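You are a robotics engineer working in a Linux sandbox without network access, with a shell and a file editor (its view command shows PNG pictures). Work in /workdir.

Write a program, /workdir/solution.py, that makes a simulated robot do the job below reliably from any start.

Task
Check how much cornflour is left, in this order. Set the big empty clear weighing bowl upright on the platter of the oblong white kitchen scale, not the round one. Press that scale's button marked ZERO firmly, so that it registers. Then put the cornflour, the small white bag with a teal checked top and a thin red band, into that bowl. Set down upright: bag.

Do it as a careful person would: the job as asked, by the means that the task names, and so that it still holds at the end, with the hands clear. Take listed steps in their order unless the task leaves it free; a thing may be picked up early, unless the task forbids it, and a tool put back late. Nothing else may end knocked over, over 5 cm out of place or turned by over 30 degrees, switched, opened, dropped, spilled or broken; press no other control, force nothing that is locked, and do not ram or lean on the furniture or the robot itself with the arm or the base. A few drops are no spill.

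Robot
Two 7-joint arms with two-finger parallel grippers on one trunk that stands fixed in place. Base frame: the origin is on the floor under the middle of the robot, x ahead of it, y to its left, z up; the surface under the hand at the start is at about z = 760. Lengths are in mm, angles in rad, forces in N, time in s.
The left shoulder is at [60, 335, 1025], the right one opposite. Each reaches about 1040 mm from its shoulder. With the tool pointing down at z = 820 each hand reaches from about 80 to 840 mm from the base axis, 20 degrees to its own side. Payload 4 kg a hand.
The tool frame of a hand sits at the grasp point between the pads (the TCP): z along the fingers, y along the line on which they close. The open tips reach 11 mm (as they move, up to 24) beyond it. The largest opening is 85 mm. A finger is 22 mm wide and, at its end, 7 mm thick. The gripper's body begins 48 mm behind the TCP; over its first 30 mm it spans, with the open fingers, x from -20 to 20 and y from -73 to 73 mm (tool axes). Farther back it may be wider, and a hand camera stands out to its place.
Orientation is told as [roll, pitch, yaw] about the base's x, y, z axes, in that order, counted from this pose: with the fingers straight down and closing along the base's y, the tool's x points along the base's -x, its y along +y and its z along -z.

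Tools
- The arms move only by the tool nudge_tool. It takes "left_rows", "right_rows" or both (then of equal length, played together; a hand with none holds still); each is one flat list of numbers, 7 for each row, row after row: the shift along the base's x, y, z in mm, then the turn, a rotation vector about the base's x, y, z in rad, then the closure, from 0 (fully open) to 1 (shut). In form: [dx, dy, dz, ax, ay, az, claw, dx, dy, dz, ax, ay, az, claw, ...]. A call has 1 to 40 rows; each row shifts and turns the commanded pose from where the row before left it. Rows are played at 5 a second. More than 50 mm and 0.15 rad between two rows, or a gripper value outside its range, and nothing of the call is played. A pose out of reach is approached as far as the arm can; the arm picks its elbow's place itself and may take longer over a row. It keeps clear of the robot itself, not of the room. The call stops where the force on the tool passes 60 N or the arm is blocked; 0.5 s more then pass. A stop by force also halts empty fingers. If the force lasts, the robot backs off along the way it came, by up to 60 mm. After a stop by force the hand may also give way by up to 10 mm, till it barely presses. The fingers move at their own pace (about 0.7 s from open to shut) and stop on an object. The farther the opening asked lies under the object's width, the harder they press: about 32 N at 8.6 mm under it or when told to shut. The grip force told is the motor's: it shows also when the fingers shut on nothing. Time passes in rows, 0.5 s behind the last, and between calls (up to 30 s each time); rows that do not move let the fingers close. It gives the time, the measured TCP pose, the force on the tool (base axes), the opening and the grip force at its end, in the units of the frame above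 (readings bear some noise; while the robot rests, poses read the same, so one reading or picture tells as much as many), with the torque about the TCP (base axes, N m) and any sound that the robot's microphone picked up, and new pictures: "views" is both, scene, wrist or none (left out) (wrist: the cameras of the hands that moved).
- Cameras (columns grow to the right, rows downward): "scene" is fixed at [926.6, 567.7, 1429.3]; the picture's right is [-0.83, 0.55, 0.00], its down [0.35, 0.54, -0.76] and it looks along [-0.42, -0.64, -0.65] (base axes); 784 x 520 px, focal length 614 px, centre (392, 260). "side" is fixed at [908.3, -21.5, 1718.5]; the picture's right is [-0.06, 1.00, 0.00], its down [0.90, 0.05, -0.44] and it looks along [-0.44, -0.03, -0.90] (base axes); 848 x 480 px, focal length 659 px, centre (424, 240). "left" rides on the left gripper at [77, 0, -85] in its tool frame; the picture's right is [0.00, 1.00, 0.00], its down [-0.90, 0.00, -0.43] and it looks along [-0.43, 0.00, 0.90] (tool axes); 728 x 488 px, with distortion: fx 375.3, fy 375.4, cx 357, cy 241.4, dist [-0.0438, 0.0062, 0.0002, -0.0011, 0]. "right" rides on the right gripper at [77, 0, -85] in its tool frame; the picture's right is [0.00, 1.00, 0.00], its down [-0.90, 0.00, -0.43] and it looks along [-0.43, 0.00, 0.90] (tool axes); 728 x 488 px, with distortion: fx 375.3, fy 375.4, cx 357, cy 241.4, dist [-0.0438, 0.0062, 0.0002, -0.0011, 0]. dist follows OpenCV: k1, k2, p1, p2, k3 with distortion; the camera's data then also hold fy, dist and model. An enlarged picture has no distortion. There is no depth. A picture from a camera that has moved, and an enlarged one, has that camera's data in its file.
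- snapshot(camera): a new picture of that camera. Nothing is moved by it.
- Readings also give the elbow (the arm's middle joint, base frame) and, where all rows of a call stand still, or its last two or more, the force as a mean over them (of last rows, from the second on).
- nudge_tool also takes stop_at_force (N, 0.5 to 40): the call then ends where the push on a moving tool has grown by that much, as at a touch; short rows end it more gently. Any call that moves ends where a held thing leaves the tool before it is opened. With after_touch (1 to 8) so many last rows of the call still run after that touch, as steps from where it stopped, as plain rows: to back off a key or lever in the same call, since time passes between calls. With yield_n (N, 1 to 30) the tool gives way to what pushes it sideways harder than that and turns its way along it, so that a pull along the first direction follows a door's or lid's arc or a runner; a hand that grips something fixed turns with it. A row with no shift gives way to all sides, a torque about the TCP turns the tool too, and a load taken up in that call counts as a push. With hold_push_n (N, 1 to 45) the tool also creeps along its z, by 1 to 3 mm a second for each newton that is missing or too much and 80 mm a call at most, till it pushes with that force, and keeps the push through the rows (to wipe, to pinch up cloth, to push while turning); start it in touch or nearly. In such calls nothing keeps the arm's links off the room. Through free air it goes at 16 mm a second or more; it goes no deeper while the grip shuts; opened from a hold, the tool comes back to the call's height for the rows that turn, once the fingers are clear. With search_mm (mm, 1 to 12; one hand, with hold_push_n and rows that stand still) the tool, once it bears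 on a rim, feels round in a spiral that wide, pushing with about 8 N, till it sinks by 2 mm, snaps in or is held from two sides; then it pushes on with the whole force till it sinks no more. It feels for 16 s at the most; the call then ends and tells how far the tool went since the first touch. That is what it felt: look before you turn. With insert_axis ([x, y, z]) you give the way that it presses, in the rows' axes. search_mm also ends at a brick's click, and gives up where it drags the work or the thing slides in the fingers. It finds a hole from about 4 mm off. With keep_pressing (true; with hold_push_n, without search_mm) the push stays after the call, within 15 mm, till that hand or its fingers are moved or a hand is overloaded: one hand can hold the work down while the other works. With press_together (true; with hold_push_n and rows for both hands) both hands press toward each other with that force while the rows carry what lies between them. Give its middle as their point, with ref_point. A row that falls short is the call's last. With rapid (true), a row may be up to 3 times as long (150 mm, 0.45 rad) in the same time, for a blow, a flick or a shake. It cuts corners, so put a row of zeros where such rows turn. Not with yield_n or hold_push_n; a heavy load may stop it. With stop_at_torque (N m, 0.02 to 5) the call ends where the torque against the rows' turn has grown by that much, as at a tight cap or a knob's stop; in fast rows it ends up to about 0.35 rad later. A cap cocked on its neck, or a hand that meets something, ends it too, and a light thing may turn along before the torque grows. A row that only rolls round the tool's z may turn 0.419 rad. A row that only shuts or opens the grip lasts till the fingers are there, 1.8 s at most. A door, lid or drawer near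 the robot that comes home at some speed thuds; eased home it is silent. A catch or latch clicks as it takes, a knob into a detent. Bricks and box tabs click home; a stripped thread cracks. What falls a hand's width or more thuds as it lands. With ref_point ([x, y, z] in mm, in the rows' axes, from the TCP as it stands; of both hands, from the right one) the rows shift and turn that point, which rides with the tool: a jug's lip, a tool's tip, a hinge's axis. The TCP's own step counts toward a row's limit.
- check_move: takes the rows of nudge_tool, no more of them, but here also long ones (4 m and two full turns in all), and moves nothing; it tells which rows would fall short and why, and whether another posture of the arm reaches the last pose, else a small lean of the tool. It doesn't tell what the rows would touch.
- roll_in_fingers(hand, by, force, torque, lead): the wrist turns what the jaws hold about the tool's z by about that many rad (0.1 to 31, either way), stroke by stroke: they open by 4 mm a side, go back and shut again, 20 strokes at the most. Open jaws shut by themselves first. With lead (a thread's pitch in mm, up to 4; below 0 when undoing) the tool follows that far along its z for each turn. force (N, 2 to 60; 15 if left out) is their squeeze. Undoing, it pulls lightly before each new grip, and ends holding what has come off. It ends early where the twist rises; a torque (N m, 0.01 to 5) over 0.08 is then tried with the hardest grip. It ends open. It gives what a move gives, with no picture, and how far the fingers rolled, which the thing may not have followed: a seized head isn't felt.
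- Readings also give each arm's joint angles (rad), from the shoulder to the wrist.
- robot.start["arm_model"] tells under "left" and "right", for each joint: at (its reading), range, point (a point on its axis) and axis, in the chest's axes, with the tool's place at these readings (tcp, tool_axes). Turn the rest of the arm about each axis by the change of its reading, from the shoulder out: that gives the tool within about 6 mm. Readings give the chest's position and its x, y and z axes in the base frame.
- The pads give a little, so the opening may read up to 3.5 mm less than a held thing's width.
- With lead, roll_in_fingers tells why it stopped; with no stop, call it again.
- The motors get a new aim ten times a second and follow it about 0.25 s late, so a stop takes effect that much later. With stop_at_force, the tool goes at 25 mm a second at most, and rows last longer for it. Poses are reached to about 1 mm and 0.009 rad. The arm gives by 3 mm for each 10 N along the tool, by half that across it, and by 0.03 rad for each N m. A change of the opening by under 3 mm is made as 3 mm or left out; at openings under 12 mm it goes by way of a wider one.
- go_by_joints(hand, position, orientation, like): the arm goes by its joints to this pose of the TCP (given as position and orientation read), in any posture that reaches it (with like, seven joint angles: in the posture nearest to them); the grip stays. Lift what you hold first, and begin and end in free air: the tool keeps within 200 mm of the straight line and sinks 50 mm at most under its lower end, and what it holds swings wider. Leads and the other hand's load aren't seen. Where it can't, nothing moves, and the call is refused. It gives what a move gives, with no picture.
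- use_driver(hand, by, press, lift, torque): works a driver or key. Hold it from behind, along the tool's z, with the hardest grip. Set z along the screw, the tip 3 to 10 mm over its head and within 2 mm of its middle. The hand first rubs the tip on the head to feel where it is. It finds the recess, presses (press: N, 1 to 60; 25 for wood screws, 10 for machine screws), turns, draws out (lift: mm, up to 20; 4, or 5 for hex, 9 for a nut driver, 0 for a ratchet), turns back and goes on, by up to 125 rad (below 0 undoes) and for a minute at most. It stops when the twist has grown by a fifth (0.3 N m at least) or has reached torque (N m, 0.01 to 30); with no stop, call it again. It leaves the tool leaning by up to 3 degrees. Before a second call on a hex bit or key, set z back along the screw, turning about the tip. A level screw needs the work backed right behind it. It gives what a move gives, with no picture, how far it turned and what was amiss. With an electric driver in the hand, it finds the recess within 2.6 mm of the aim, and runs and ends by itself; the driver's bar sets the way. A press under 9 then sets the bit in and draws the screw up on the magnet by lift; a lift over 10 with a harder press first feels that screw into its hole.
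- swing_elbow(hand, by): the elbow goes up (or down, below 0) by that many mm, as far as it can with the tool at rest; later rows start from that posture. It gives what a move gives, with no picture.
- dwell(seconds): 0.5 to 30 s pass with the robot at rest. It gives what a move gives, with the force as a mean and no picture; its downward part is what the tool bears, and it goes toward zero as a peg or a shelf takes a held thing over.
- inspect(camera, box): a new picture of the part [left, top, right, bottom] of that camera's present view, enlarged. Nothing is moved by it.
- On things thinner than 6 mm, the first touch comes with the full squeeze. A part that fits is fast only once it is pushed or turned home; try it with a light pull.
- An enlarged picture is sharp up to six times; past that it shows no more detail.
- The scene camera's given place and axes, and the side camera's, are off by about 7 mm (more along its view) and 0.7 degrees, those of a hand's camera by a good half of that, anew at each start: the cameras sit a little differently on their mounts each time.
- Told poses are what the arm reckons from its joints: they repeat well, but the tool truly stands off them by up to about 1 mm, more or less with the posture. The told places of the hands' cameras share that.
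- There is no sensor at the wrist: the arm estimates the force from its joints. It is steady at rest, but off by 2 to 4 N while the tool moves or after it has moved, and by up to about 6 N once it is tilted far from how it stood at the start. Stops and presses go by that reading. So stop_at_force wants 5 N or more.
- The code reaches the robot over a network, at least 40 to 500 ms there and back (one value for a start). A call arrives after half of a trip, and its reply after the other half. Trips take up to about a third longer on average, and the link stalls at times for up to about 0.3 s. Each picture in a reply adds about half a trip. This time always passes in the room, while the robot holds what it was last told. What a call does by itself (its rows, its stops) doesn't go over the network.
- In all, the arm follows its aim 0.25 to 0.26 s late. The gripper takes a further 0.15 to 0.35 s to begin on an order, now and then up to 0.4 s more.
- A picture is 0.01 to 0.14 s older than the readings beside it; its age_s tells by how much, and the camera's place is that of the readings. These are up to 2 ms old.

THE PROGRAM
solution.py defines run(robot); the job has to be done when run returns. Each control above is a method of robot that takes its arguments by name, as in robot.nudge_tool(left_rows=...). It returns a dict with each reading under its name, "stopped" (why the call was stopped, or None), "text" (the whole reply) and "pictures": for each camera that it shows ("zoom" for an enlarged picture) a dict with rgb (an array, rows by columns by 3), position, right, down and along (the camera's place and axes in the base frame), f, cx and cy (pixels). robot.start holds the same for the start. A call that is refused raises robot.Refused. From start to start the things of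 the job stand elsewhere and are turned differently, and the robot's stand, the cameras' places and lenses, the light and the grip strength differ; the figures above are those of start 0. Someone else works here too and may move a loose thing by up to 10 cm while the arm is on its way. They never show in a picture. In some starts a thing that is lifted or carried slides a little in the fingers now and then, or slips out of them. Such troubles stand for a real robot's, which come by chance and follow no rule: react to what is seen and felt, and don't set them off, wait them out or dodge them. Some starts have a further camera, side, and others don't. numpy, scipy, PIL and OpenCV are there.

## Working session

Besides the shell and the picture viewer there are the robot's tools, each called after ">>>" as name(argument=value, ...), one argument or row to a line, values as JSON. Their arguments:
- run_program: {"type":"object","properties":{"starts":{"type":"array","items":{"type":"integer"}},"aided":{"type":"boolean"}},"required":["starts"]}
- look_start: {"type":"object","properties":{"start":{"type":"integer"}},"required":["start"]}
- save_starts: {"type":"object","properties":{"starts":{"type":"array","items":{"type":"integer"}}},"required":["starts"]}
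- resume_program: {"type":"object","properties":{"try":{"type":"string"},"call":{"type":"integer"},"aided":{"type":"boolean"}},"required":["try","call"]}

Start 0 reads:
time: 0.0
left_position: [523.9, 144.0, 1012.0]
left_orientation: [0.0, 0.0, 0.0]
left_contact_force: [0.0, 0.0, 0.0]
left_torque: [0.0, 0.0, 0.0]
left_grip_width: 85.2
left_finger_force: 0.0
left_joint angles: [0.005, 0.564, -0.653, 1.318, 0.337, 1.368, 2.494]
left_elbow: [282.1, 335.9, 1381.9]
right_position: [505.1, -200.2, 1031.4]
right_orientation: [0.0, 0.0, 0.0]
right_contact_force: [0.0, 0.0, 0.0]
right_torque: [0.0, 0.0, 0.0]
right_grip_width: 85.2
right_finger_force: 0.1
right_joint angles: [-0.279, 0.546, -0.944, 1.401, 0.44, 1.414, 2.48]
right_elbow: [263.8, -397.0, 1387.1]
chest position: [0.0, 0.1, 1024.8]
chest axes: [[1.0, 0.0002, 0.0], [-0.0002, 1.0, 0.0], [0.0, 0.0, 1.0]]
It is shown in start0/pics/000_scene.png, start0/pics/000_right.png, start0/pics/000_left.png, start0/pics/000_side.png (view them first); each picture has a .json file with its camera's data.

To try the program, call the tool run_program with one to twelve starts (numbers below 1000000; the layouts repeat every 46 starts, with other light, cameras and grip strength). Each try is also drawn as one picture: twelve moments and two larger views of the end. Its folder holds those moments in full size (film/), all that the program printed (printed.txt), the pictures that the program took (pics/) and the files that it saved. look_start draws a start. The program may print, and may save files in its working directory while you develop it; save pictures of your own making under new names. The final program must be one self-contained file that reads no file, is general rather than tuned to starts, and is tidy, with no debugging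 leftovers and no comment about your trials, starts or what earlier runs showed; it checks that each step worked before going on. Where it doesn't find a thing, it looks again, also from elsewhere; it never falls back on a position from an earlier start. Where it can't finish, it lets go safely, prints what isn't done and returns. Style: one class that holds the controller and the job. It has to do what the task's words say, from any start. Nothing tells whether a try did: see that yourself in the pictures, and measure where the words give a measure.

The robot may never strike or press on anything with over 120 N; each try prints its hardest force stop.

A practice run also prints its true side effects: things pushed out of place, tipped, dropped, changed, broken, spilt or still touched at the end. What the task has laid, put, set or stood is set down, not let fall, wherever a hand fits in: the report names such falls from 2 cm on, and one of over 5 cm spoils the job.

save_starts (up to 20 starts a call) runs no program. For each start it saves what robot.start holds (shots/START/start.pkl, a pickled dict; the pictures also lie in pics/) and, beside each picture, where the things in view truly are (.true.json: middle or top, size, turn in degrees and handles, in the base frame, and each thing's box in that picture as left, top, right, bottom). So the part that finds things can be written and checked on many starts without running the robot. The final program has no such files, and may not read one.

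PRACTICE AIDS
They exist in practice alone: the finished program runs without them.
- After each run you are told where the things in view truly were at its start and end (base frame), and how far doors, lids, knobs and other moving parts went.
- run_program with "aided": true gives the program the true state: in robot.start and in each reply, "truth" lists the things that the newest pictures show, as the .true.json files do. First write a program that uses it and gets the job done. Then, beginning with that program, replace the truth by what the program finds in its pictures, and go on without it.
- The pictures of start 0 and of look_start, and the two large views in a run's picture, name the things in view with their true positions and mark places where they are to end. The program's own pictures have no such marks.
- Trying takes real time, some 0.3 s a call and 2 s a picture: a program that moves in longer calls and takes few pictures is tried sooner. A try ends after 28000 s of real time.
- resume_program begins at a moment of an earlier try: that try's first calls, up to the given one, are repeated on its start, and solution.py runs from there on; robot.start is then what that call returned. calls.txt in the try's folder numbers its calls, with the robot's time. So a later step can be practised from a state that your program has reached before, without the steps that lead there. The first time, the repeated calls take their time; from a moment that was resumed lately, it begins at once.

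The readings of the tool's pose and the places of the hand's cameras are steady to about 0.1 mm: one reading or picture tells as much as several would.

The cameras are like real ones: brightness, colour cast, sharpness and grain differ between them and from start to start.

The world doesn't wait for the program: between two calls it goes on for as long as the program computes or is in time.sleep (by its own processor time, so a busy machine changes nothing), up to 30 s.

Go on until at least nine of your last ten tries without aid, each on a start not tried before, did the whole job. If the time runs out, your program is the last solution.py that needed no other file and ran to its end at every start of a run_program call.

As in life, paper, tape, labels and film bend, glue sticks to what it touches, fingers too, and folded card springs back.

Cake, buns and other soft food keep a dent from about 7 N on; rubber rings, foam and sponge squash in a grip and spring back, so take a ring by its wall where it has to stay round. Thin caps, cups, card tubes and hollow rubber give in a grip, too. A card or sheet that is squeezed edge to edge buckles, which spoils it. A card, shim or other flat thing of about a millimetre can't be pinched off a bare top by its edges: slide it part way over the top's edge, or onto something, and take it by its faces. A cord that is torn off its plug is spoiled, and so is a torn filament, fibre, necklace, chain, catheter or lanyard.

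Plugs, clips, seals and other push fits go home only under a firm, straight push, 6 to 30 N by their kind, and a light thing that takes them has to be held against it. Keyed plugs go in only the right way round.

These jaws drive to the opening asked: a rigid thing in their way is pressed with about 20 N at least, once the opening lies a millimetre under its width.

```bash
cd /workdir; ls -laR . | head -50; cat start0/pics/*.json; python3 -V; nproc; free -g; pip list 2>/dev/null
```

```text
.:
total 16
drwxr-xr-x  4 agent agent 4096 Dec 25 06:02 .
drwxr-xr-x 22 root  root  4096 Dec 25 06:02 ..
drwxr-xr-x  2 agent agent 4096 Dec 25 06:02 pics
drwxr-xr-x  3 agent agent 4096 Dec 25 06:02 start0

./pics:
total 8
drwxr-xr-x 2 agent agent 4096 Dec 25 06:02 .
drwxr-xr-x 4 agent agent 4096 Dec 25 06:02 ..

./start0:
total 12
drwxr-xr-x 3 agent agent 4096 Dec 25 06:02 .
drwxr-xr-x 4 agent agent 4096 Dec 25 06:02 ..
drwxr-xr-x 2 agent agent 4096 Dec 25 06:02 pics

./start0/pics:
total 2024
drwxr-xr-x 2 agent agent   4096 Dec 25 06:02 .
drwxr-xr-x 3 agent agent   4096 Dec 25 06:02 ..
-rw-r--r-- 1 agent agent    274 Jan  1  1970 000_left.json
-rw-r--r-- 1 agent agent 412566 Jan  1  1970 000_left.png
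-rw-r--r-- 1 agent agent    271 Jan  1  1970 000_right.json
-rw-r--r-- 1 agent agent 471682 Jan  1  1970 000_right.png
-rw-r--r-- 1 agent agent    193 Jan  1  1970 000_scene.json
-rw-r--r-- 1 agent agent 586455 Jan  1  1970 000_scene.png
-rw-r--r-- 1 agent agent    194 Jan  1  1970 000_side.json
-rw-r--r-- 1 agent agent 568051 Jan  1  1970 000_side.png
{"position": [448.0, 143.4, 1097.3], "right": [0.0007, 1.0, -0.0012], "down": [0.9025, -0.0001, 0.4307], "along": [0.4307, -0.0013, -0.9025], "f": 375.3, "cx": 357.0, "cy": 241.4, "fy": 375.4, "dist": [-0.0438, 0.0062, 0.0002, -0.0011, 0], "model": "radial", "age_s": 0.033}{"position": [428.7, -199.7, 1115.9], "right": [-0.0002, 1.0, -0.0001], "down": [0.9023, 0.0002, 0.4311], "along": [0.4311, -0.0, -0.9023], "f": 375.3, "cx": 357.0, "cy": 241.4, "fy": 375.4, "dist": [-0.0438, 0.0062, 0.0002, -0.0011, 0], "model": "radial", "age_s": 0.02}{"position": [926.6, 567.7, 1429.3], "right": [-0.835, 0.5502, 0.0], "down": [0.355, 0.5387, -0.7641], "along": [-0.4204, -0.638, -0.6452], "f": 614.0, "cx": 392.0, "cy": 260.0, "age_s": 0.036}{"position": [908.3, -21.5, 1718.5], "right": [-0.0592, 0.9982, 0.0], "down": [0.8965, 0.0532, -0.4398], "along": [-0.439, -0.026, -0.8981], "f": 659.4, "cx": 424.0, "cy": 240.0, "age_s": 0.038}Python 3.13.15
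2
               total        used        free      shared  buff/cache   available
Mem:               3           0           3           0           0           3
Swap:              0           0           0
```

View /workdir/start0/pics/000_scene.png

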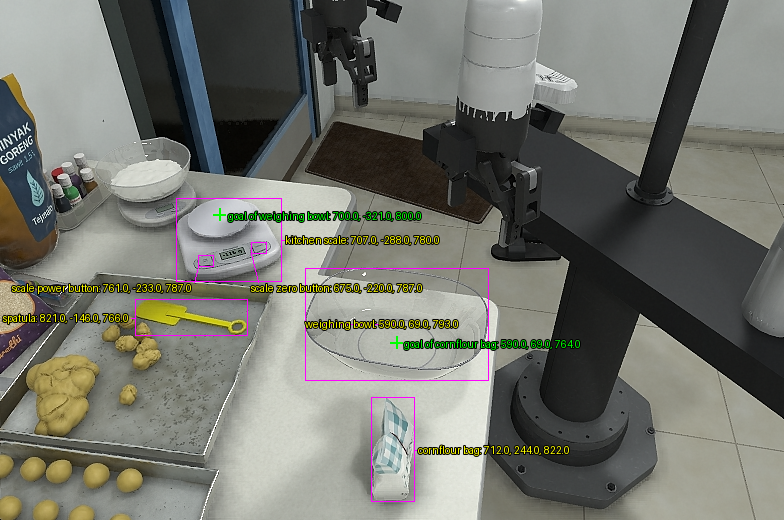

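View /workdir/start0/pics/000_side.png

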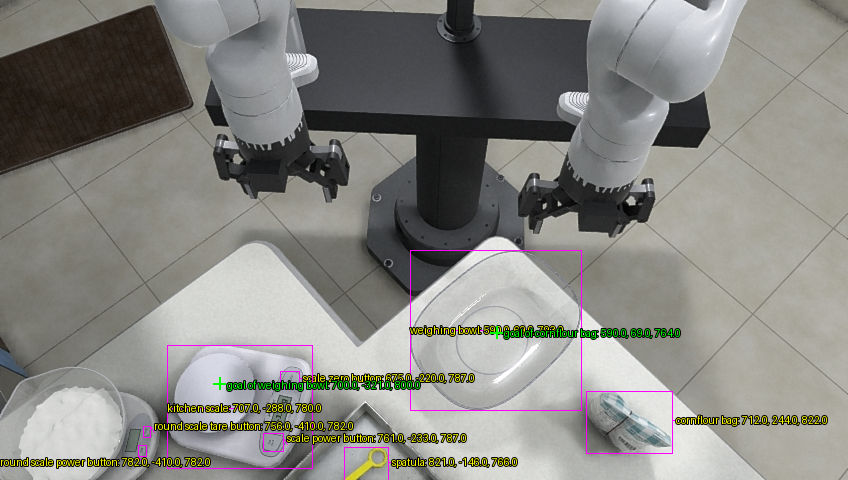

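View /workdir/start0/pics/000_left.png

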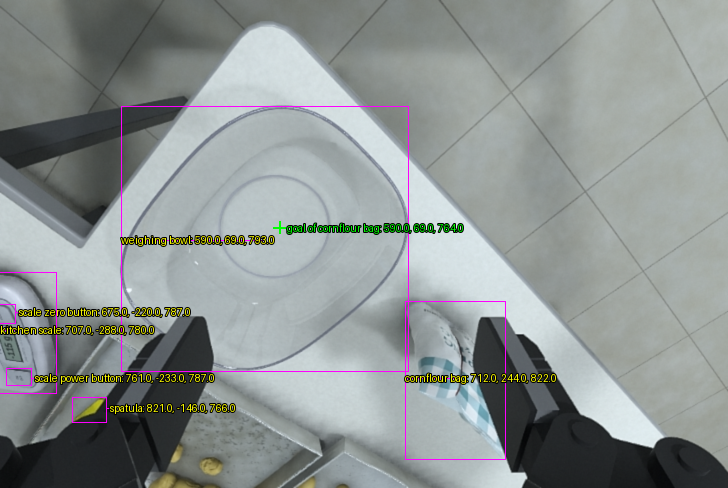

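View /workdir/start0/pics/000_right.png

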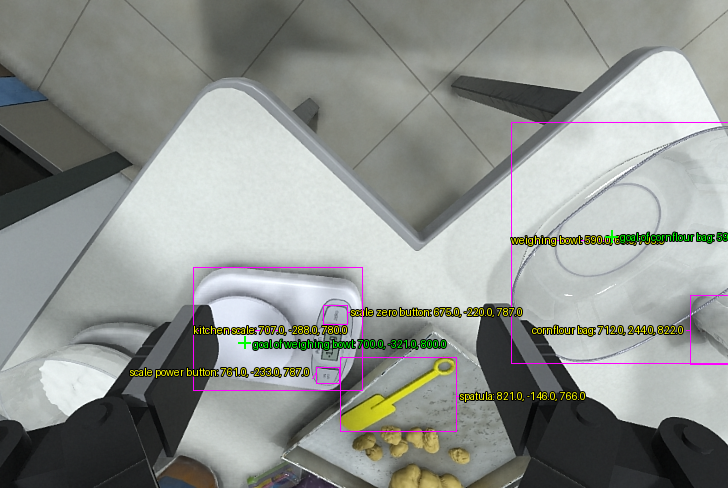

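>>> save_starts(
  starts=[0,1,2,3,4,5,6,7,8,9,10,11,12,13,14,15,16,17,18,19],
)

```text
shots/0: start.pkl, pics/000_scene.true.json, pics/000_right.true.json, pics/000_left.true.json, pics/000_side.true.json
shots/1: start.pkl, pics/000_scene.true.json, pics/000_right.true.json, pics/000_left.true.json, pics/000_side.true.json
shots/2: start.pkl, pics/000_scene.true.json, pics/000_right.true.json, pics/000_left.true.json, pics/000_side.true.json
shots/3: start.pkl, pics/000_scene.true.json, pics/000_right.true.json, pics/000_left.true.json, pics/000_side.true.json
shots/4: start.pkl, pics/000_scene.true.json, pics/000_right.true.json, pics/000_left.true.json, pics/000_side.true.json
shots/5: start.pkl, pics/000_scene.true.json, pics/000_right.true.json, pics/000_left.true.json, pics/000_side.true.json
shots/6: start.pkl, pics/000_scene.true.json, pics/000_right.true.json, pics/000_left.true.json, pics/000_side.true.json
shots/7: start.pkl, pics/000_scene.true.json, pics/000_right.true.json, pics/000_left.true.json, pics/000_side.true.json
shots/8: start.pkl, pics/000_scene.true.json, pics/000_right.true.json, pics/000_left.true.json, pics/000_side.true.json
shots/9: start.pkl, pics/000_scene.true.json, pics/000_right.true.json, pics/000_left.true.json, pics/000_side.true.json
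shots/10: start.pkl, pics/000_scene.true.json, pics/000_right.true.json, pics/000_left.true.json, pics/000_side.true.json
shots/11: start.pkl, pics/000_scene.true.json, pics/000_right.true.json, pics/000_left.true.json, pics/000_side.true.json
shots/12: start.pkl, pics/000_scene.true.json, pics/000_right.true.json, pics/000_left.true.json, pics/000_side.true.json
shots/13: start.pkl, pics/000_scene.true.json, pics/000_right.true.json, pics/000_left.true.json, pics/000_side.true.json
shots/14: start.pkl, pics/000_scene.true.json, pics/000_right.true.json, pics/000_left.true.json, pics/000_side.true.json
shots/15: start.pkl, pics/000_scene.true.json, pics/000_right.true.json, pics/000_left.true.json, pics/000_side.true.json
shots/16: start.pkl, pics/000_scene.true.json, pics/000_right.true.json, pics/000_left.true.json, pics/000_side.true.json
shots/17: start.pkl, pics/000_scene.true.json, pics/000_right.true.json, pics/000_left.true.json, pics/000_side.true.json
shots/18: start.pkl, pics/000_scene.true.json, pics/000_right.true.json, pics/000_left.true.json, pics/000_side.true.json
shots/19: start.pkl, pics/000_scene.true.json, pics/000_right.true.json, pics/000_left.true.json, pics/000_side.true.json
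```

```bash
cd /workdir; ls shots/0 shots/0/pics; cat shots/0/pics/000_scene.true.json; echo; python3 -c "
import pickle
d=pickle.load(open('shots/0/start.pkl','rb'))
for k,v in d.items():
    if k=='pictures':
        for c,p in v.items(): print(c,{a:(b if a!='rgb' else b.shape) for a,b in p.items()})
    else: print(k,repr(v))
"; python3 -c "
import numpy, scipy, cv2, PIL
print(numpy.__version__, scipy.__version__, cv2.__version__, PIL.__version__)
"; python3 -c "import matplotlib; print(matplotlib.__version__)"; python3 -c "import torch"; python3 -c "import sklearn"; which gcc g++ cc; df -h /workdir
```

```text
shots/0:
pics
start.pkl

shots/0/pics:
000_left.json
000_left.png
000_left.true.json
000_right.json
000_right.png
000_right.true.json
000_scene.json
000_scene.png
000_scene.true.json
000_side.json
000_side.png
000_side.true.json
{"time_s": 0.0, "things": [{"name": "weighing bowl", "centre": [590.0, 69.0, 793.0], "size": [249.0, 182.0, 65.0], "yaw": 134.0, "tilt": 0, "foot_top_z": [760.0, 825.0], "box": [305, 268, 488, 380]}, {"name": "scale platter", "top": [700.0, -321.0, 800.0], "size": [80.0, 80.0], "yaw": -135.0}, {"name": "scale zero button", "centre": [675.0, -220.0, 787.0], "handles": [[674.0, -220.0, 789.0]], "moves": "slides", "axis": [0.0, 0.0, -1.0], "now": -0.0, "shut_open": [0.0, 2.0], "box": [251, 242, 266, 253]}, {"name": "cornflour bag", "centre": [712.0, 244.0, 822.0], "size": [100.0, 55.0, 124.0], "yaw": -117.0, "tilt": 0, "foot_top_z": [760.0, 884.0], "box": [371, 397, 414, 501]}, {"name": "scale bowl", "top": [590.0, 69.0, 764.0], "size": [125.0, 91.0], "yaw": 134.0}, {"name": "kitchen scale", "centre": [707.0, -288.0, 780.0], "size": [155.0, 187.0, 40.0], "yaw": 171.0, "tilt": 0, "foot_top_z": [760.0, 800.0], "box": [176, 198, 281, 281]},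 {"name": "scale power button", "centre": [761.0, -233.0, 787.0], "handles": [[762.0, -233.0, 789.0]], "moves": "slides", "axis": [0.0, 0.0, -1.0], "now": -0.0, "shut_open": [0.0, 2.0], "box": [198, 255, 213, 266]}, {"name": "round scale tare button", "centre": [756.0, -410.0, 782.0], "handles": [[756.0, -410.0, 784.0]], "moves": "slides", "axis": [0.0, 0.0, -1.0], "now": -0.0, "shut_open": [0.0, 2.0]}, {"name": "spatula", "centre": [821.0, -146.0, 766.0], "size": [184.0, 41.0, 8.0], "yaw": -48.0, "tilt": 0, "foot_top_z": [762.0, 770.0], "box": [135, 299, 247, 335]}, {"name": "round scale power button", "centre": [782.0, -410.0, 782.0], "handles": [[782.0, -410.0, 784.0]], "moves": "slides", "axis": [0.0, 0.0, -1.0], "now": -0.0, "shut_open": [0.0, 2.0]}]}
stopped None
text 'time: 0.0\nleft_position: [523.9, 144.0, 1012.0]\nleft_orientation: [0.0, 0.0, 0.0]\nleft_contact_force: [0.0, 0.0, 0.0]\nleft_torque: [0.0, 0.0, 0.0]\nleft_grip_width: 85.2\nleft_finger_force: 0.0\nleft_joint angles: [0.005, 0.564, -0.653, 1.318, 0.337, 1.368, 2.494]\nleft_elbow: [282.1, 335.9, 1381.9]\nright_position: [505.1, -200.2, 1031.4]\nright_orientation: [0.0, 0.0, 0.0]\nright_contact_force: [0.0, 0.0, 0.0]\nright_torque: [0.0, 0.0, 0.0]\nright_grip_width: 85.2\nright_finger_force: 0.1\nright_joint angles: [-0.279, 0.546, -0.944, 1.401, 0.44, 1.414, 2.48]\nright_elbow: [263.8, -397.0, 1387.1]\nchest position: [0.0, 0.1, 1024.8]\nchest axes: [[1.0, 0.0002, 0.0], [-0.0002, 1.0, 0.0], [0.0, 0.0, 1.0]]'
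time 0.0
left_position [523.9, 144.0, 1012.0]
left_orientation [0.0, 0.0, 0.0]
left_contact_force [0.0, 0.0, 0.0]
left_torque [0.0, 0.0, 0.0]
left_grip_width 85.2
left_finger_force 0.0
left_joint angles [0.005, 0.564, -0.653, 1.318, 0.337, 1.368, 2.494]
left_elbow [282.1, 335.9, 1381.9]
right_position [505.1, -200.2, 1031.4]
right_orientation [0.0, 0.0, 0.0]
right_contact_force [0.0, 0.0, 0.0]
right_torque [0.0, 0.0, 0.0]
right_grip_width 85.2
right_finger_force 0.1
right_joint angles [-0.279, 0.546, -0.944, 1.401, 0.44, 1.414, 2.48]
right_elbow [263.8, -397.0, 1387.1]
chest position [0.0, 0.1, 1024.8]
chest axes [[1.0, 0.0002, 0.0], [-0.0002, 1.0, 0.0], [0.0, 0.0, 1.0]]
scene {'position': array([ 926.6,  567.7, 1429.3]), 'right': array([-0.835 ,  0.5502,  0.    ]), 'down': array([ 0.355 ,  0.5387, -0.7641]), 'along': array([-0.4204, -0.638 , -0.6452]), 'f': 614.0, 'cx': 392.0, 'cy': 260.0, 'age_s': 0.036, 'rgb': (520, 784, 3)}
right {'position': array([ 428.7, -199.7, 1115.9]), 'right': array([-2.e-04,  1.e+00, -1.e-04]), 'down': array([9.023e-01, 2.000e-04, 4.311e-01]), 'along': array([ 0.4311, -0.    , -0.9023]), 'f': 375.3, 'cx': 357.0, 'cy': 241.4, 'fy': 375.4, 'dist': array([-0.0438,  0.0062,  0.0002, -0.0011,  0.    ]), 'model': 'radial', 'age_s': 0.02, 'rgb': (488, 728, 3)}
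left {'position': array([ 448. ,  143.4, 1097.3]), 'right': array([ 7.0e-04,  1.0e+00, -1.2e-03]), 'down': array([ 9.025e-01, -1.000e-04,  4.307e-01]), 'along': array([ 0.4307, -0.0013, -0.9025]), 'f': 375.3, 'cx': 357.0, 'cy': 241.4, 'fy': 375.4, 'dist': array([-0.0438,  0.0062,  0.0002, -0.0011,  0.    ]), 'model': 'radial', 'age_s': 0.033, 'rgb': (488, 728, 3)}
side {'position': array([ 908.3,  -21.5, 1718.5]), 'right': array([-0.0592,  0.9982,  0.    ]), 'down': array([ 0.8965,  0.0532, -0.4398]), 'along': array([-0.439 , -0.026 , -0.8981]), 'f': 659.4, 'cx': 424.0, 'cy': 240.0, 'age_s': 0.038, 'rgb': (480, 848, 3)}
arm_model {'left': {'at': [0.00506, 0.56444, -0.65223, 1.31807, 0.33737, 1.36886, 2.49373], 'range': [[-3.05433, 3.05433], [-2.19911, 2.19911], [-3.05433, 3.05433], [0.03491, 2.53073], [-3.05433, 3.05433], [-2.04204, 2.04204], [-3.05433, 3.05433]], 'point': [[60.0, 330.0, -128.4], [60.0, 335.4, 0.0], [172.6, 341.2, 177.7], [281.9, 335.6, 357.6], [441.3, 207.2, 317.9], [524.0, 144.4, 296.6], [523.8, 144.2, 129.2]], 'axis': [[0.0, 0.0, -1.0], [0.0051, 1.0, 0.0], [0.535, -0.0027, 0.8449], [0.5168, 0.7921, -0.3247], [0.7809, -0.5916, -0.2004], [0.6038, 0.7971, -0.0005], [-0.0002, -0.0006, -1.0]], 'slides': [False, False, False, False, False, False, False], 'tcp': [523.8, 144.1, -12.9], 'tool_axes': [[-1.0, 0.0004, 0.0002], [0.0004, 1.0, -0.0006], [-0.0002, -0.0006, -1.0]]}, 'right': {'at': [-0.27855, 0.54611, -0.94457, 1.4008, 0.44, 1.41441, 2.47941], 'range': [[-3.05433, 3.05433], [-2.19911, 2.19911], [-3.05433, 3.05433], [0.03491, 2.53073], [-3.05433, 3.05433], [-2.04204, 2.04204], [-3.05433, 3.05433]], 'point': [[60.0, -330.0, -128.4], [58.5, -335.2, 0.0], [161.8, -371.3, 179.8], [263.7, -396.6, 362.2], [422.8, -265.1, 332.5], [505.1, -200.6, 316.0], [505.1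, -200.4, 148.6]], 'axis': [[0.0, 0.0, 1.0], [0.275, 0.9614, 0.0], [-0.4994, 0.1428, -0.8545], [-0.5045, 0.7539, 0.4208], [-0.7787, -0.6078, 0.1555], [-0.6153, 0.7883, 0.0001], [-0.0002, -0.0003, 1.0]], 'slides': [False, False, False, False, False, False, False], 'tcp': [505.1, -200.3, 6.5], 'tool_axes': [[-1.0, -0.0006, -0.0002], [-0.0006, 1.0, 0.0003], [0.0002, 0.0003, -1.0]]}}
2.3.5 1.16.1 4.12.0 12.3.0
Filesystem      Size  Used Avail Use% Mounted on
/dev/vda        252G  1.5G   80G   2% /Traceback (most recent call last):
  File "<string>", line 1, in <module>
    import matplotlib; print(matplotlib.__version__)
    ^^^^^^^^^^^^^^^^^
ModuleNotFoundError: No module named 'matplotlib'
Traceback (most recent call last):
  File "<string>", line 1, in <module>
    import torch
ModuleNotFoundError: No module named 'torch'
Traceback (most recent call last):
  File "<string>", line 1, in <module>
    import sklearn
ModuleNotFoundError: No module named 'sklearn'
which: no gcc in (/usr/local/sbin:/usr/local/bin:/usr/sbin:/usr/bin:/sbin:/bin)
which: no g++ in (/usr/local/sbin:/usr/local/bin:/usr/sbin:/usr/bin:/sbin:/bin)
which: no cc in (/usr/local/sbin:/usr/local/bin:/usr/sbin:/usr/bin:/sbin:/bin)
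```

```bash
cd /workdir; mkdir -p dev out; cat > dev/common.py <<'E'
import pickle, json, glob, os, numpy as np, cv2
def load(s):
    return pickle.load(open(f'/workdir/shots/{s}/start.pkl','rb'))
def truth(s):
    T={}
    for f in sorted(glob.glob(f'/workdir/shots/{s}/pics/*.true.json')):
        for t in json.load(open(f))['things']:
            T.setdefault(t['name'],t)
    return T
def starts():
    return sorted(int(x) for x in os.listdir('/workdir/shots'))
def save(name,rgb):
    cv2.imwrite('/workdir/out/'+name,np.ascontiguousarray(rgb[...,::-1]) if rgb.ndim==3 else rgb)
def sheet(ims,cols,size=None):
    if size is None: size=(ims[0].shape[1],ims[0].shape[0])
    ims=[cv2.resize(i,size,interpolation=cv2.INTER_AREA) for i in ims]
    while len(ims)%cols: ims.append(np.zeros_like(ims[0]))
    return np.vstack([np.hstack(ims[i:i+cols]) for i in range(0,len(ims),cols)])
E
cd dev; python3 -c "
from common import *
for s in starts():
    d=load(s);T=truth(s)
    print(s,[c for c in ('scene','side','left','right') if c in d], d['left_position'],d['right_position'],d['left_orientation'], d['chest position'])
    for n in T:
        t=T[n]
        if n in('weighing bowl','cornflour bag','kitchen scale','scale platter','scale zero button'):print('   ',n,t.get('centre',t.get('top')),t.get('size'),t.get('yaw'))
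    print('   ',[n for n in T if n not in ('weighing bowl','cornflour bag','kitchen scale','scale platter','scale zero button')])
ims=[]
for s in starts():
    im=load(s)['scene']['rgb'].copy();cv2.putText(im,str(s),(10,40),0,1.4,(255,0,0),3);ims.append(im)
save('sc0.png',sheet(ims[:12],3,(640,424)));save('sc1.png',sheet(ims[12:],3,(640,424)))
"
```

```text
0 [] [523.9, 144.0, 1012.0] [505.1, -200.2, 1031.4] [0.0, 0.0, 0.0] [0.0, 0.1, 1024.8]
    weighing bowl [590.0, 69.0, 793.0] [249.0, 182.0, 65.0] 134.0
    scale platter [700.0, -321.0, 800.0] [80.0, 80.0] -135.0
    scale zero button [675.0, -220.0, 787.0] None None
    cornflour bag [712.0, 244.0, 822.0] [100.0, 55.0, 124.0] -117.0
    kitchen scale [707.0, -288.0, 780.0] [155.0, 187.0, 40.0] 171.0
    ['scale bowl', 'scale power button', 'round scale tare button', 'spatula', 'round scale power button']
1 [] [468.3, 274.7, 1037.5] [439.1, -135.9, 1042.4] [0.0, 0.0, 0.0] [-0.2, -0.0, 1024.8]
    weighing bowl [523.0, 116.0, 793.0] [249.0, 182.0, 65.0] -49.0
    scale platter [700.0, -250.0, 800.0] [80.0, 80.0] -135.0
    scale zero button [675.0, -149.0, 787.0] None None
    cornflour bag [892.0, 373.0, 822.0] [100.0, 55.0, 124.0] -118.0
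    kitchen scale [707.0, -218.0, 780.0] [155.0, 187.0, 40.0] 171.0
    ['scale bowl', 'scale power button']
2 [] [431.1, 160.6, 1063.9] [424.9, -175.4, 1076.6] [-0.002, -0.002, 0.002] [-0.0, 0.0, 1024.8]
    weighing bowl [582.0, 100.0, 793.0] [249.0, 182.0, 65.0] 157.0
    scale platter [665.0, -286.0, 800.0] [80.0, 80.0] -135.0
    scale zero button [639.0, -184.0, 787.0] None None
    cornflour bag [723.0, 380.0, 822.0] [100.0, 55.0, 124.0] 138.0
    kitchen scale [672.0, -253.0, 780.0] [155.0, 187.0, 40.0] 171.0
    ['scale bowl', 'scale power button']
3 [] [445.1, 114.9, 1066.4] [396.5, -233.3, 1099.4] [0.0, 0.0, 0.0] [-0.2, -0.0, 1024.7]
    weighing bowl [511.0, 18.0, 793.0] [249.0, 182.0, 65.0] 85.0
    scale platter [700.0, -321.0, 800.0] [80.0, 80.0] -135.0
    scale zero button [675.0, -220.0, 787.0] None None
    cornflour bag [876.0, 286.0, 822.0] [100.0, 55.0, 124.0] 115.0
    ['scale bowl']
4 [] [438.7, 139.1, 1099.5] [507.2, -194.7, 1038.6] [0.0, 0.0, 0.0] [0.0, 0.1, 1024.7]
    weighing bowl [599.0, 84.0, 793.0] [249.0, 182.0, 65.0] 91.0
    scale platter [665.0, -356.0, 800.0] [80.0, 80.0] -135.0
    scale zero button [639.0, -255.0, 787.0] None None
    cornflour bag [851.0, 321.0, 822.0] [100.0, 55.0, 124.0] -40.0
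    kitchen scale [672.0, -324.0, 780.0] [155.0, 187.0, 40.0] 171.0
    ['scale bowl', 'scale power button', 'spatula', 'round scale tare button', 'round scale power button', 'dough piece']
5 [] [507.9, 313.6, 1010.4] [439.4, -135.7, 1110.9] [0.0, -0.002, 0.003] [0.0, 0.2, 1024.8]
    weighing bowl [589.0, 110.0, 793.0] [249.0, 182.0, 65.0] 20.0
    scale platter [700.0, -250.0, 800.0] [80.0, 80.0] -135.0
    scale zero button [675.0, -149.0, 787.0] None None
    cornflour bag [809.0, 417.0, 822.0] [100.0, 55.0, 124.0] -73.0
    kitchen scale [707.0, -218.0, 780.0] [155.0, 187.0, 40.0] 171.0
    ['scale bowl']
6 [] [470.5, 272.0, 1079.9] [437.0, -141.9, 1085.3] [0.0, 0.0, 0.002] [-0.1, 0.0, 1024.9]
    weighing bowl [565.0, 158.0, 793.0] [249.0, 182.0, 65.0] 133.0
    scale platter [665.0, -286.0, 800.0] [80.0, 80.0] -135.0
    scale zero button [639.0, -184.0, 787.0] None None
    cornflour bag [709.0, 260.0, 822.0] [100.0, 55.0, 124.0] 123.0
    kitchen scale [672.0, -253.0, 780.0] [155.0, 187.0, 40.0] 171.0
    ['scale bowl', 'scale power button']
7 [] [387.3, 493.3, 1111.2] [374.4, 42.3, 1095.7] [0.0, 0.0, 0.0] [0.1, -0.0, 1024.8]
    weighing bowl [311.0, 443.0, 793.0] [249.0, 182.0, 65.0] 140.0
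    scale platter [672.0, 218.0, 800.0] [80.0, 80.0] -90.0
    scale zero button [582.0, 271.0, 787.0] None None
    cornflour bag [281.0, 860.0, 822.0] [100.0, 55.0, 124.0] 76.0
    ['scale bowl', 'dough piece', 'spatula', 'dough ball', 'work tray']
8 [] [414.7, 572.9, 1021.8] [372.1, 51.2, 1011.6] [0.0, 0.0, 0.0] [-0.0, 0.0, 1024.8]
    weighing bowl [378.0, 506.0, 793.0] [249.0, 182.0, 65.0] -95.0
    scale platter [672.0, 218.0, 800.0] [80.0, 80.0] -90.0
    scale zero button [582.0, 271.0, 787.0] None None
    cornflour bag [229.0, 884.0, 822.0] [100.0, 55.0, 124.0] -132.0
    ['scale bowl', 'dough ball', 'dough piece', 'work tray', 'spatula']
9 [] [463.2, 284.7, 1058.7] [431.3, -159.8, 1061.2] [0.0, -0.002, 0.002] [-0.1, -0.1, 1025.0]
    weighing bowl [513.0, 101.0, 793.0] [249.0, 182.0, 65.0] -85.0
    scale platter [700.0, -250.0, 800.0] [80.0, 80.0] -135.0
    scale zero button [675.0, -149.0, 787.0] None None
    cornflour bag [703.0, 401.0, 822.0] [100.0, 55.0, 124.0] 126.0
    kitchen scale [707.0, -218.0, 780.0] [155.0, 187.0, 40.0] 171.0
    ['scale bowl', 'scale power button']
10 [] [512.7, 179.8, 1042.8] [490.2, -234.9, 1067.2] [0.002, 0.0, 0.002] [-0.0, 0.1, 1024.9]
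    weighing bowl [536.0, 37.0, 793.0] [249.0, 182.0, 65.0] 142.0
    scale platter [665.0, -286.0, 800.0] [80.0, 80.0] -135.0
    scale zero button [639.0, -184.0, 787.0] None None
    cornflour bag [942.0, 397.0, 822.0] [100.0, 55.0, 124.0] 59.0
    kitchen scale [672.0, -253.0, 780.0] [155.0, 187.0, 40.0] 171.0
    ['scale bowl', 'scale power button', 'round scale tare button', 'round scale power button', 'flour bowl', 'round scale', 'spatula']
11 [] [499.1, 214.8, 1051.0] [516.0, -173.6, 1036.2] [0.0, -0.002, 0.002] [-0.1, 0.0, 1024.8]
    weighing bowl [547.0, 116.0, 793.0] [249.0, 182.0, 65.0] -77.0
    scale platter [665.0, -286.0, 800.0] [80.0, 80.0] -135.0
    scale zero button [639.0, -184.0, 787.0] None None
    cornflour bag [731.0, 367.0, 822.0] [100.0, 55.0, 124.0] -179.0
    kitchen scale [672.0, -253.0, 780.0] [155.0, 187.0, 40.0] 171.0
    ['scale bowl', 'scale power button', 'round scale tare button', 'spatula', 'round scale power button', 'flour bowl', 'dough piece', 'round scale']
12 [] [444.5, 521.3, 1058.4] [371.5, 63.8, 1009.4] [0.0, 0.0, 0.0] [0.0, 0.1, 1024.8]
    weighing bowl [292.0, 339.0, 793.0] [249.0, 182.0, 65.0] 35.0
    scale platter [672.0, 218.0, 800.0] [80.0, 80.0] -90.0
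    scale zero button [582.0, 271.0, 787.0] None None
    cornflour bag [381.0, 768.0, 822.0] [100.0, 55.0, 124.0] 133.0
    ['scale bowl', 'dough piece', 'dough ball', 'work tray', 'spatula', 'scale power button']
13 [] [504.5, 201.1, 1028.8] [499.9, -214.3, 1039.7] [0.0, 0.001, 0.0] [-0.1, -0.0, 1024.8]
    weighing bowl [564.0, 118.0, 793.0] [249.0, 182.0, 65.0] 1.0
    scale platter [665.0, -286.0, 800.0] [80.0, 80.0] -135.0
    scale zero button [639.0, -184.0, 787.0] None None
    cornflour bag [854.0, 327.0, 822.0] [100.0, 55.0, 124.0] -35.0
    kitchen scale [672.0, -253.0, 780.0] [155.0, 187.0, 40.0] 171.0
    ['scale bowl', 'scale power button', 'flour bowl', 'spatula', 'round scale']
14 [] [466.3, 278.7, 1069.4] [515.0, -173.7, 1026.3] [0.0, 0.0, -0.002] [-0.1, 0.3, 1024.9]
    weighing bowl [561.0, 121.0, 793.0] [249.0, 182.0, 65.0] -144.0
    scale platter [665.0, -286.0, 800.0] [80.0, 80.0] -135.0
    scale zero button [639.0, -184.0, 787.0] None None
    cornflour bag [882.0, 449.0, 822.0] [100.0, 55.0, 124.0] -149.0
    kitchen scale [672.0, -253.0, 780.0] [155.0, 187.0, 40.0] 171.0
    ['scale bowl', 'scale power button', 'round scale tare button', 'spatula', 'round scale power button', 'flour bowl', 'dough piece', 'round scale']
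15 [] [508.4, 191.7, 1029.9] [406.3, -215.5, 1095.5] [0.0, 0.0, 0.002] [0.1, -0.0, 1024.8]
    weighing bowl [510.0, 53.0, 793.0] [249.0, 182.0, 65.0] -126.0
    scale platter [700.0, -321.0, 800.0] [80.0, 80.0] -135.0
    scale zero button [675.0, -220.0, 787.0] None None
    cornflour bag [785.0, 259.0, 822.0] [100.0, 55.0, 124.0] 98.0
    kitchen scale [707.0, -288.0, 780.0] [155.0, 187.0, 40.0] 171.0
    ['scale bowl']
16 [] [538.1, 74.3, 1016.8] [505.2, -371.6, 1038.7] [0.0, 0.0, 0.001] [-0.0, 0.1, 1024.8]
    weighing bowl [423.0, -92.0, 793.0] [249.0, 182.0, 65.0] -179.0
    scale platter [772.0, -332.0, 800.0] [80.0, 80.0] -90.0
    scale zero button [682.0, -278.0, 787.0] None None
    cornflour bag [383.0, 320.0, 822.0] [100.0, 55.0, 124.0] -10.0
    ['scale bowl', 'dough ball', 'dough piece', 'work tray']
17 [] [467.4, 277.3, 1039.2] [426.5, -172.0, 1090.4] [0.0, 0.0, 0.0] [0.1, -0.0, 1024.7]
    weighing bowl [605.0, 132.0, 793.0] [249.0, 182.0, 65.0] -34.0
    scale platter [700.0, -321.0, 800.0] [80.0, 80.0] -135.0
    scale zero button [675.0, -220.0, 787.0] None None
    cornflour bag [890.0, 467.0, 822.0] [100.0, 55.0, 124.0] -110.0
    kitchen scale [707.0, -288.0, 780.0] [155.0, 187.0, 40.0] 171.0
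    ['scale bowl']
18 [] [432.2, 158.5, 1105.0] [500.4, -211.8, 1042.3] [0.0, -0.002, 0.002] [0.2, 0.1, 1024.8]
    weighing bowl [474.0, 57.0, 793.0] [249.0, 182.0, 65.0] 123.0
    scale platter [665.0, -286.0, 800.0] [80.0, 80.0] -135.0
    scale zero button [639.0, -184.0, 787.0] None None
    cornflour bag [839.0, 278.0, 822.0] [100.0, 55.0, 124.0] -115.0
    kitchen scale [672.0, -253.0, 780.0] [155.0, 187.0, 40.0] 171.0
    ['scale bowl', 'scale power button', 'round scale tare button', 'round scale power button', 'flour bowl', 'spatula', 'round scale']
19 [] [442.0, 125.8, 1103.8] [494.1, -227.8, 1014.2] [0.0, 0.0, 0.0] [0.2, 0.0, 1025.0]
    weighing bowl [523.0, 33.0, 793.0] [249.0, 182.0, 65.0] 79.0
    scale platter [700.0, -321.0, 800.0] [80.0, 80.0] -135.0
    scale zero button [675.0, -220.0, 787.0] None None
    cornflour bag [906.0, 274.0, 822.0] [100.0, 55.0, 124.0] -107.0
    kitchen scale [707.0, -288.0, 780.0] [155.0, 187.0, 40.0] 171.0
    ['scale bowl', 'scale power button', 'round scale tare button', 'round scale power button', 'spatula', 'flour bowl', 'round scale']Traceback (most recent call last):
  File "<string>", line 12, in <module>
    im=load(s)['scene']['rgb'].copy();cv2.putText(im,str(s),(10,40),0,1.4,(255,0,0),3);ims.append(im)
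       ~~~~~~~^^^^^^^^^
KeyError: 'scene'
```

View /workdir/out/sc0.png

```text
The path /workdir/out/sc0.png does not exist. Please provide a valid path.
```

```bash
cd /workdir/dev; python3 -c "
from common import *
ims=[]
for s in starts():
    d=load(s)['pictures']
    print(s,{c:(p['rgb'].shape[:2],p['position'].tolist(),p['f']) for c,p in d.items() if c in('scene','side')}, d['left']['f'],d['left']['rgb'].shape,d['left'].get('dist'))
    im=d['scene']['rgb'].copy();cv2.putText(im,str(s),(10,40),0,1.4,(255,0,0),3);ims.append(im)
save('sc0.png',sheet(ims[:12],3,(640,424)));save('sc1.png',sheet(ims[12:],3,(640,424)))
"
```

```text
0 {'scene': ((520, 784), [926.6, 567.7, 1429.3], 614.0), 'side': ((480, 848), [908.3, -21.5, 1718.5], 659.4)} 375.3 (488, 728, 3) [-0.0438  0.0062  0.0002 -0.0011  0.    ]
1 {'scene': ((520, 784), [1119.8, 613.1, 1480.1], 526.0), 'side': ((480, 848), [770.1, 113.5, 1809.7], 394.8)} 375.3 (488, 728, 3) [-0.0438  0.0062  0.0002 -0.0011  0.    ]
2 {'scene': ((520, 784), [1066.3, -153.2, 1633.5], 659.0), 'side': ((480, 848), [469.4, -189.7, 2123.6], 569.1)} 375.3 (488, 728, 3) [-0.0438  0.0062  0.0002 -0.0011  0.    ]
3 {'scene': ((520, 784), [1163.8, 123.2, 1648.3], 567.7), 'side': ((480, 848), [567.6, -50.4, 1803.3], 403.0)} 375.3 (488, 728, 3) [-0.0438  0.0062  0.0002 -0.0011  0.    ]
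4 {'scene': ((520, 784), [807.8, -538.8, 1628.4], 506.9), 'side': ((480, 848), [536.2, -17.6, 1812.7], 468.1)} 375.3 (488, 728, 3) [-0.0438  0.0062  0.0002 -0.0011  0.    ]
5 {'scene': ((520, 784), [1337.2, 52.1, 1511.0], 666.5), 'side': ((480, 848), [833.8, 354.2, 1763.3], 407.9)} 375.3 (488, 728, 3) [-0.0438  0.0062  0.0002 -0.0011  0.    ]
6 {'scene': ((520, 784), [1276.8, 20.9, 1364.0], 714.3), 'side': ((480, 848), [431.9, 19.8, 1744.5], 559.0)} 375.3 (488, 728, 3) [-0.0438  0.0062  0.0002 -0.0011  0.    ]
7 {'scene': ((520, 784), [694.5, -95.9, 1597.1], 457.1), 'side': ((480, 848), [709.6, 239.0, 2148.4], 608.5)} 375.3 (488, 728, 3) [-0.0438  0.0062  0.0002 -0.0011  0.    ]
8 {'scene': ((520, 784), [658.0, -233.3, 1486.1], 518.9), 'side': ((480, 848), [461.6, 396.4, 1878.4], 412.5)} 375.3 (488, 728, 3) [-0.0438  0.0062  0.0002 -0.0011  0.    ]
9 {'scene': ((520, 784), [833.8, -369.2, 1638.5], 512.2), 'side': ((480, 848), [671.7, 213.0, 1779.7], 424.9)} 375.3 (488, 728, 3) [-0.0438  0.0062  0.0002 -0.0011  0.    ]
10 {'scene': ((520, 784), [1212.4, 545.5, 1530.3], 499.8), 'side': ((480, 848), [664.1, 172.3, 1847.9], 323.2)} 375.3 (488, 728, 3) [-0.0438  0.0062  0.0002 -0.0011  0.    ]
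11 {'scene': ((520, 784), [775.2, 1102.4, 1516.6], 714.3), 'side': ((480, 848), [904.5, 38.0, 1757.8], 659.4)} 375.3 (488, 728, 3) [-0.0438  0.0062  0.0002 -0.0011  0.    ]
12 {'scene': ((520, 784), [630.2, 1036.2, 1529.8], 576.3), 'side': ((480, 848), [698.4, 482.4, 1758.2], 526.0)} 375.3 (488, 728, 3) [-0.0438  0.0062  0.0002 -0.0011  0.    ]
13 {'scene': ((520, 784), [742.0, 557.6, 1609.9], 470.9), 'side': ((480, 848), [1091.3, 159.4, 2051.0], 659.4)} 375.3 (488, 728, 3) [-0.0438  0.0062  0.0002 -0.0011  0.    ]
14 {'scene': ((520, 784), [1287.0, 96.5, 1645.1], 642.9), 'side': ((480, 848), [533.9, 57.5, 1859.8], 430.7)} 375.3 (488, 728, 3) [-0.0438  0.0062  0.0002 -0.0011  0.    ]
15 {'scene': ((520, 784), [1223.7, 341.3, 1445.6], 649.2), 'side': ((480, 848), [714.6, -7.6, 1787.3], 481.9)} 375.3 (488, 728, 3) [-0.0438  0.0062  0.0002 -0.0011  0.    ]
16 {'scene': ((520, 784), [1016.4, -183.3, 1715.9], 520.2), 'side': ((480, 848), [170.3, -44.6, 1852.7], 581.7)} 375.3 (488, 728, 3) [-0.0438  0.0062  0.0002 -0.0011  0.    ]
17 {'scene': ((520, 784), [1410.9, 309.3, 1534.2], 678.6), 'side': ((480, 848), [776.9, 196.1, 1882.9], 393.0)} 375.3 (488, 728, 3) [-0.0438  0.0062  0.0002 -0.0011  0.    ]
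18 {'scene': ((520, 784), [761.2, 775.0, 1376.8], 635.9), 'side': ((480, 848), [766.1, 179.4, 1783.3], 442.1)} 375.3 (488, 728, 3) [-0.0438  0.0062  0.0002 -0.0011  0.    ]
19 {'scene': ((520, 784), [323.6, 694.4, 1372.0], 617.4), 'side': ((480, 848), [864.9, -91.6, 1783.9], 526.5)} 375.3 (488, 728, 3) [-0.0438  0.0062  0.0002 -0.0011  0.    ]
```

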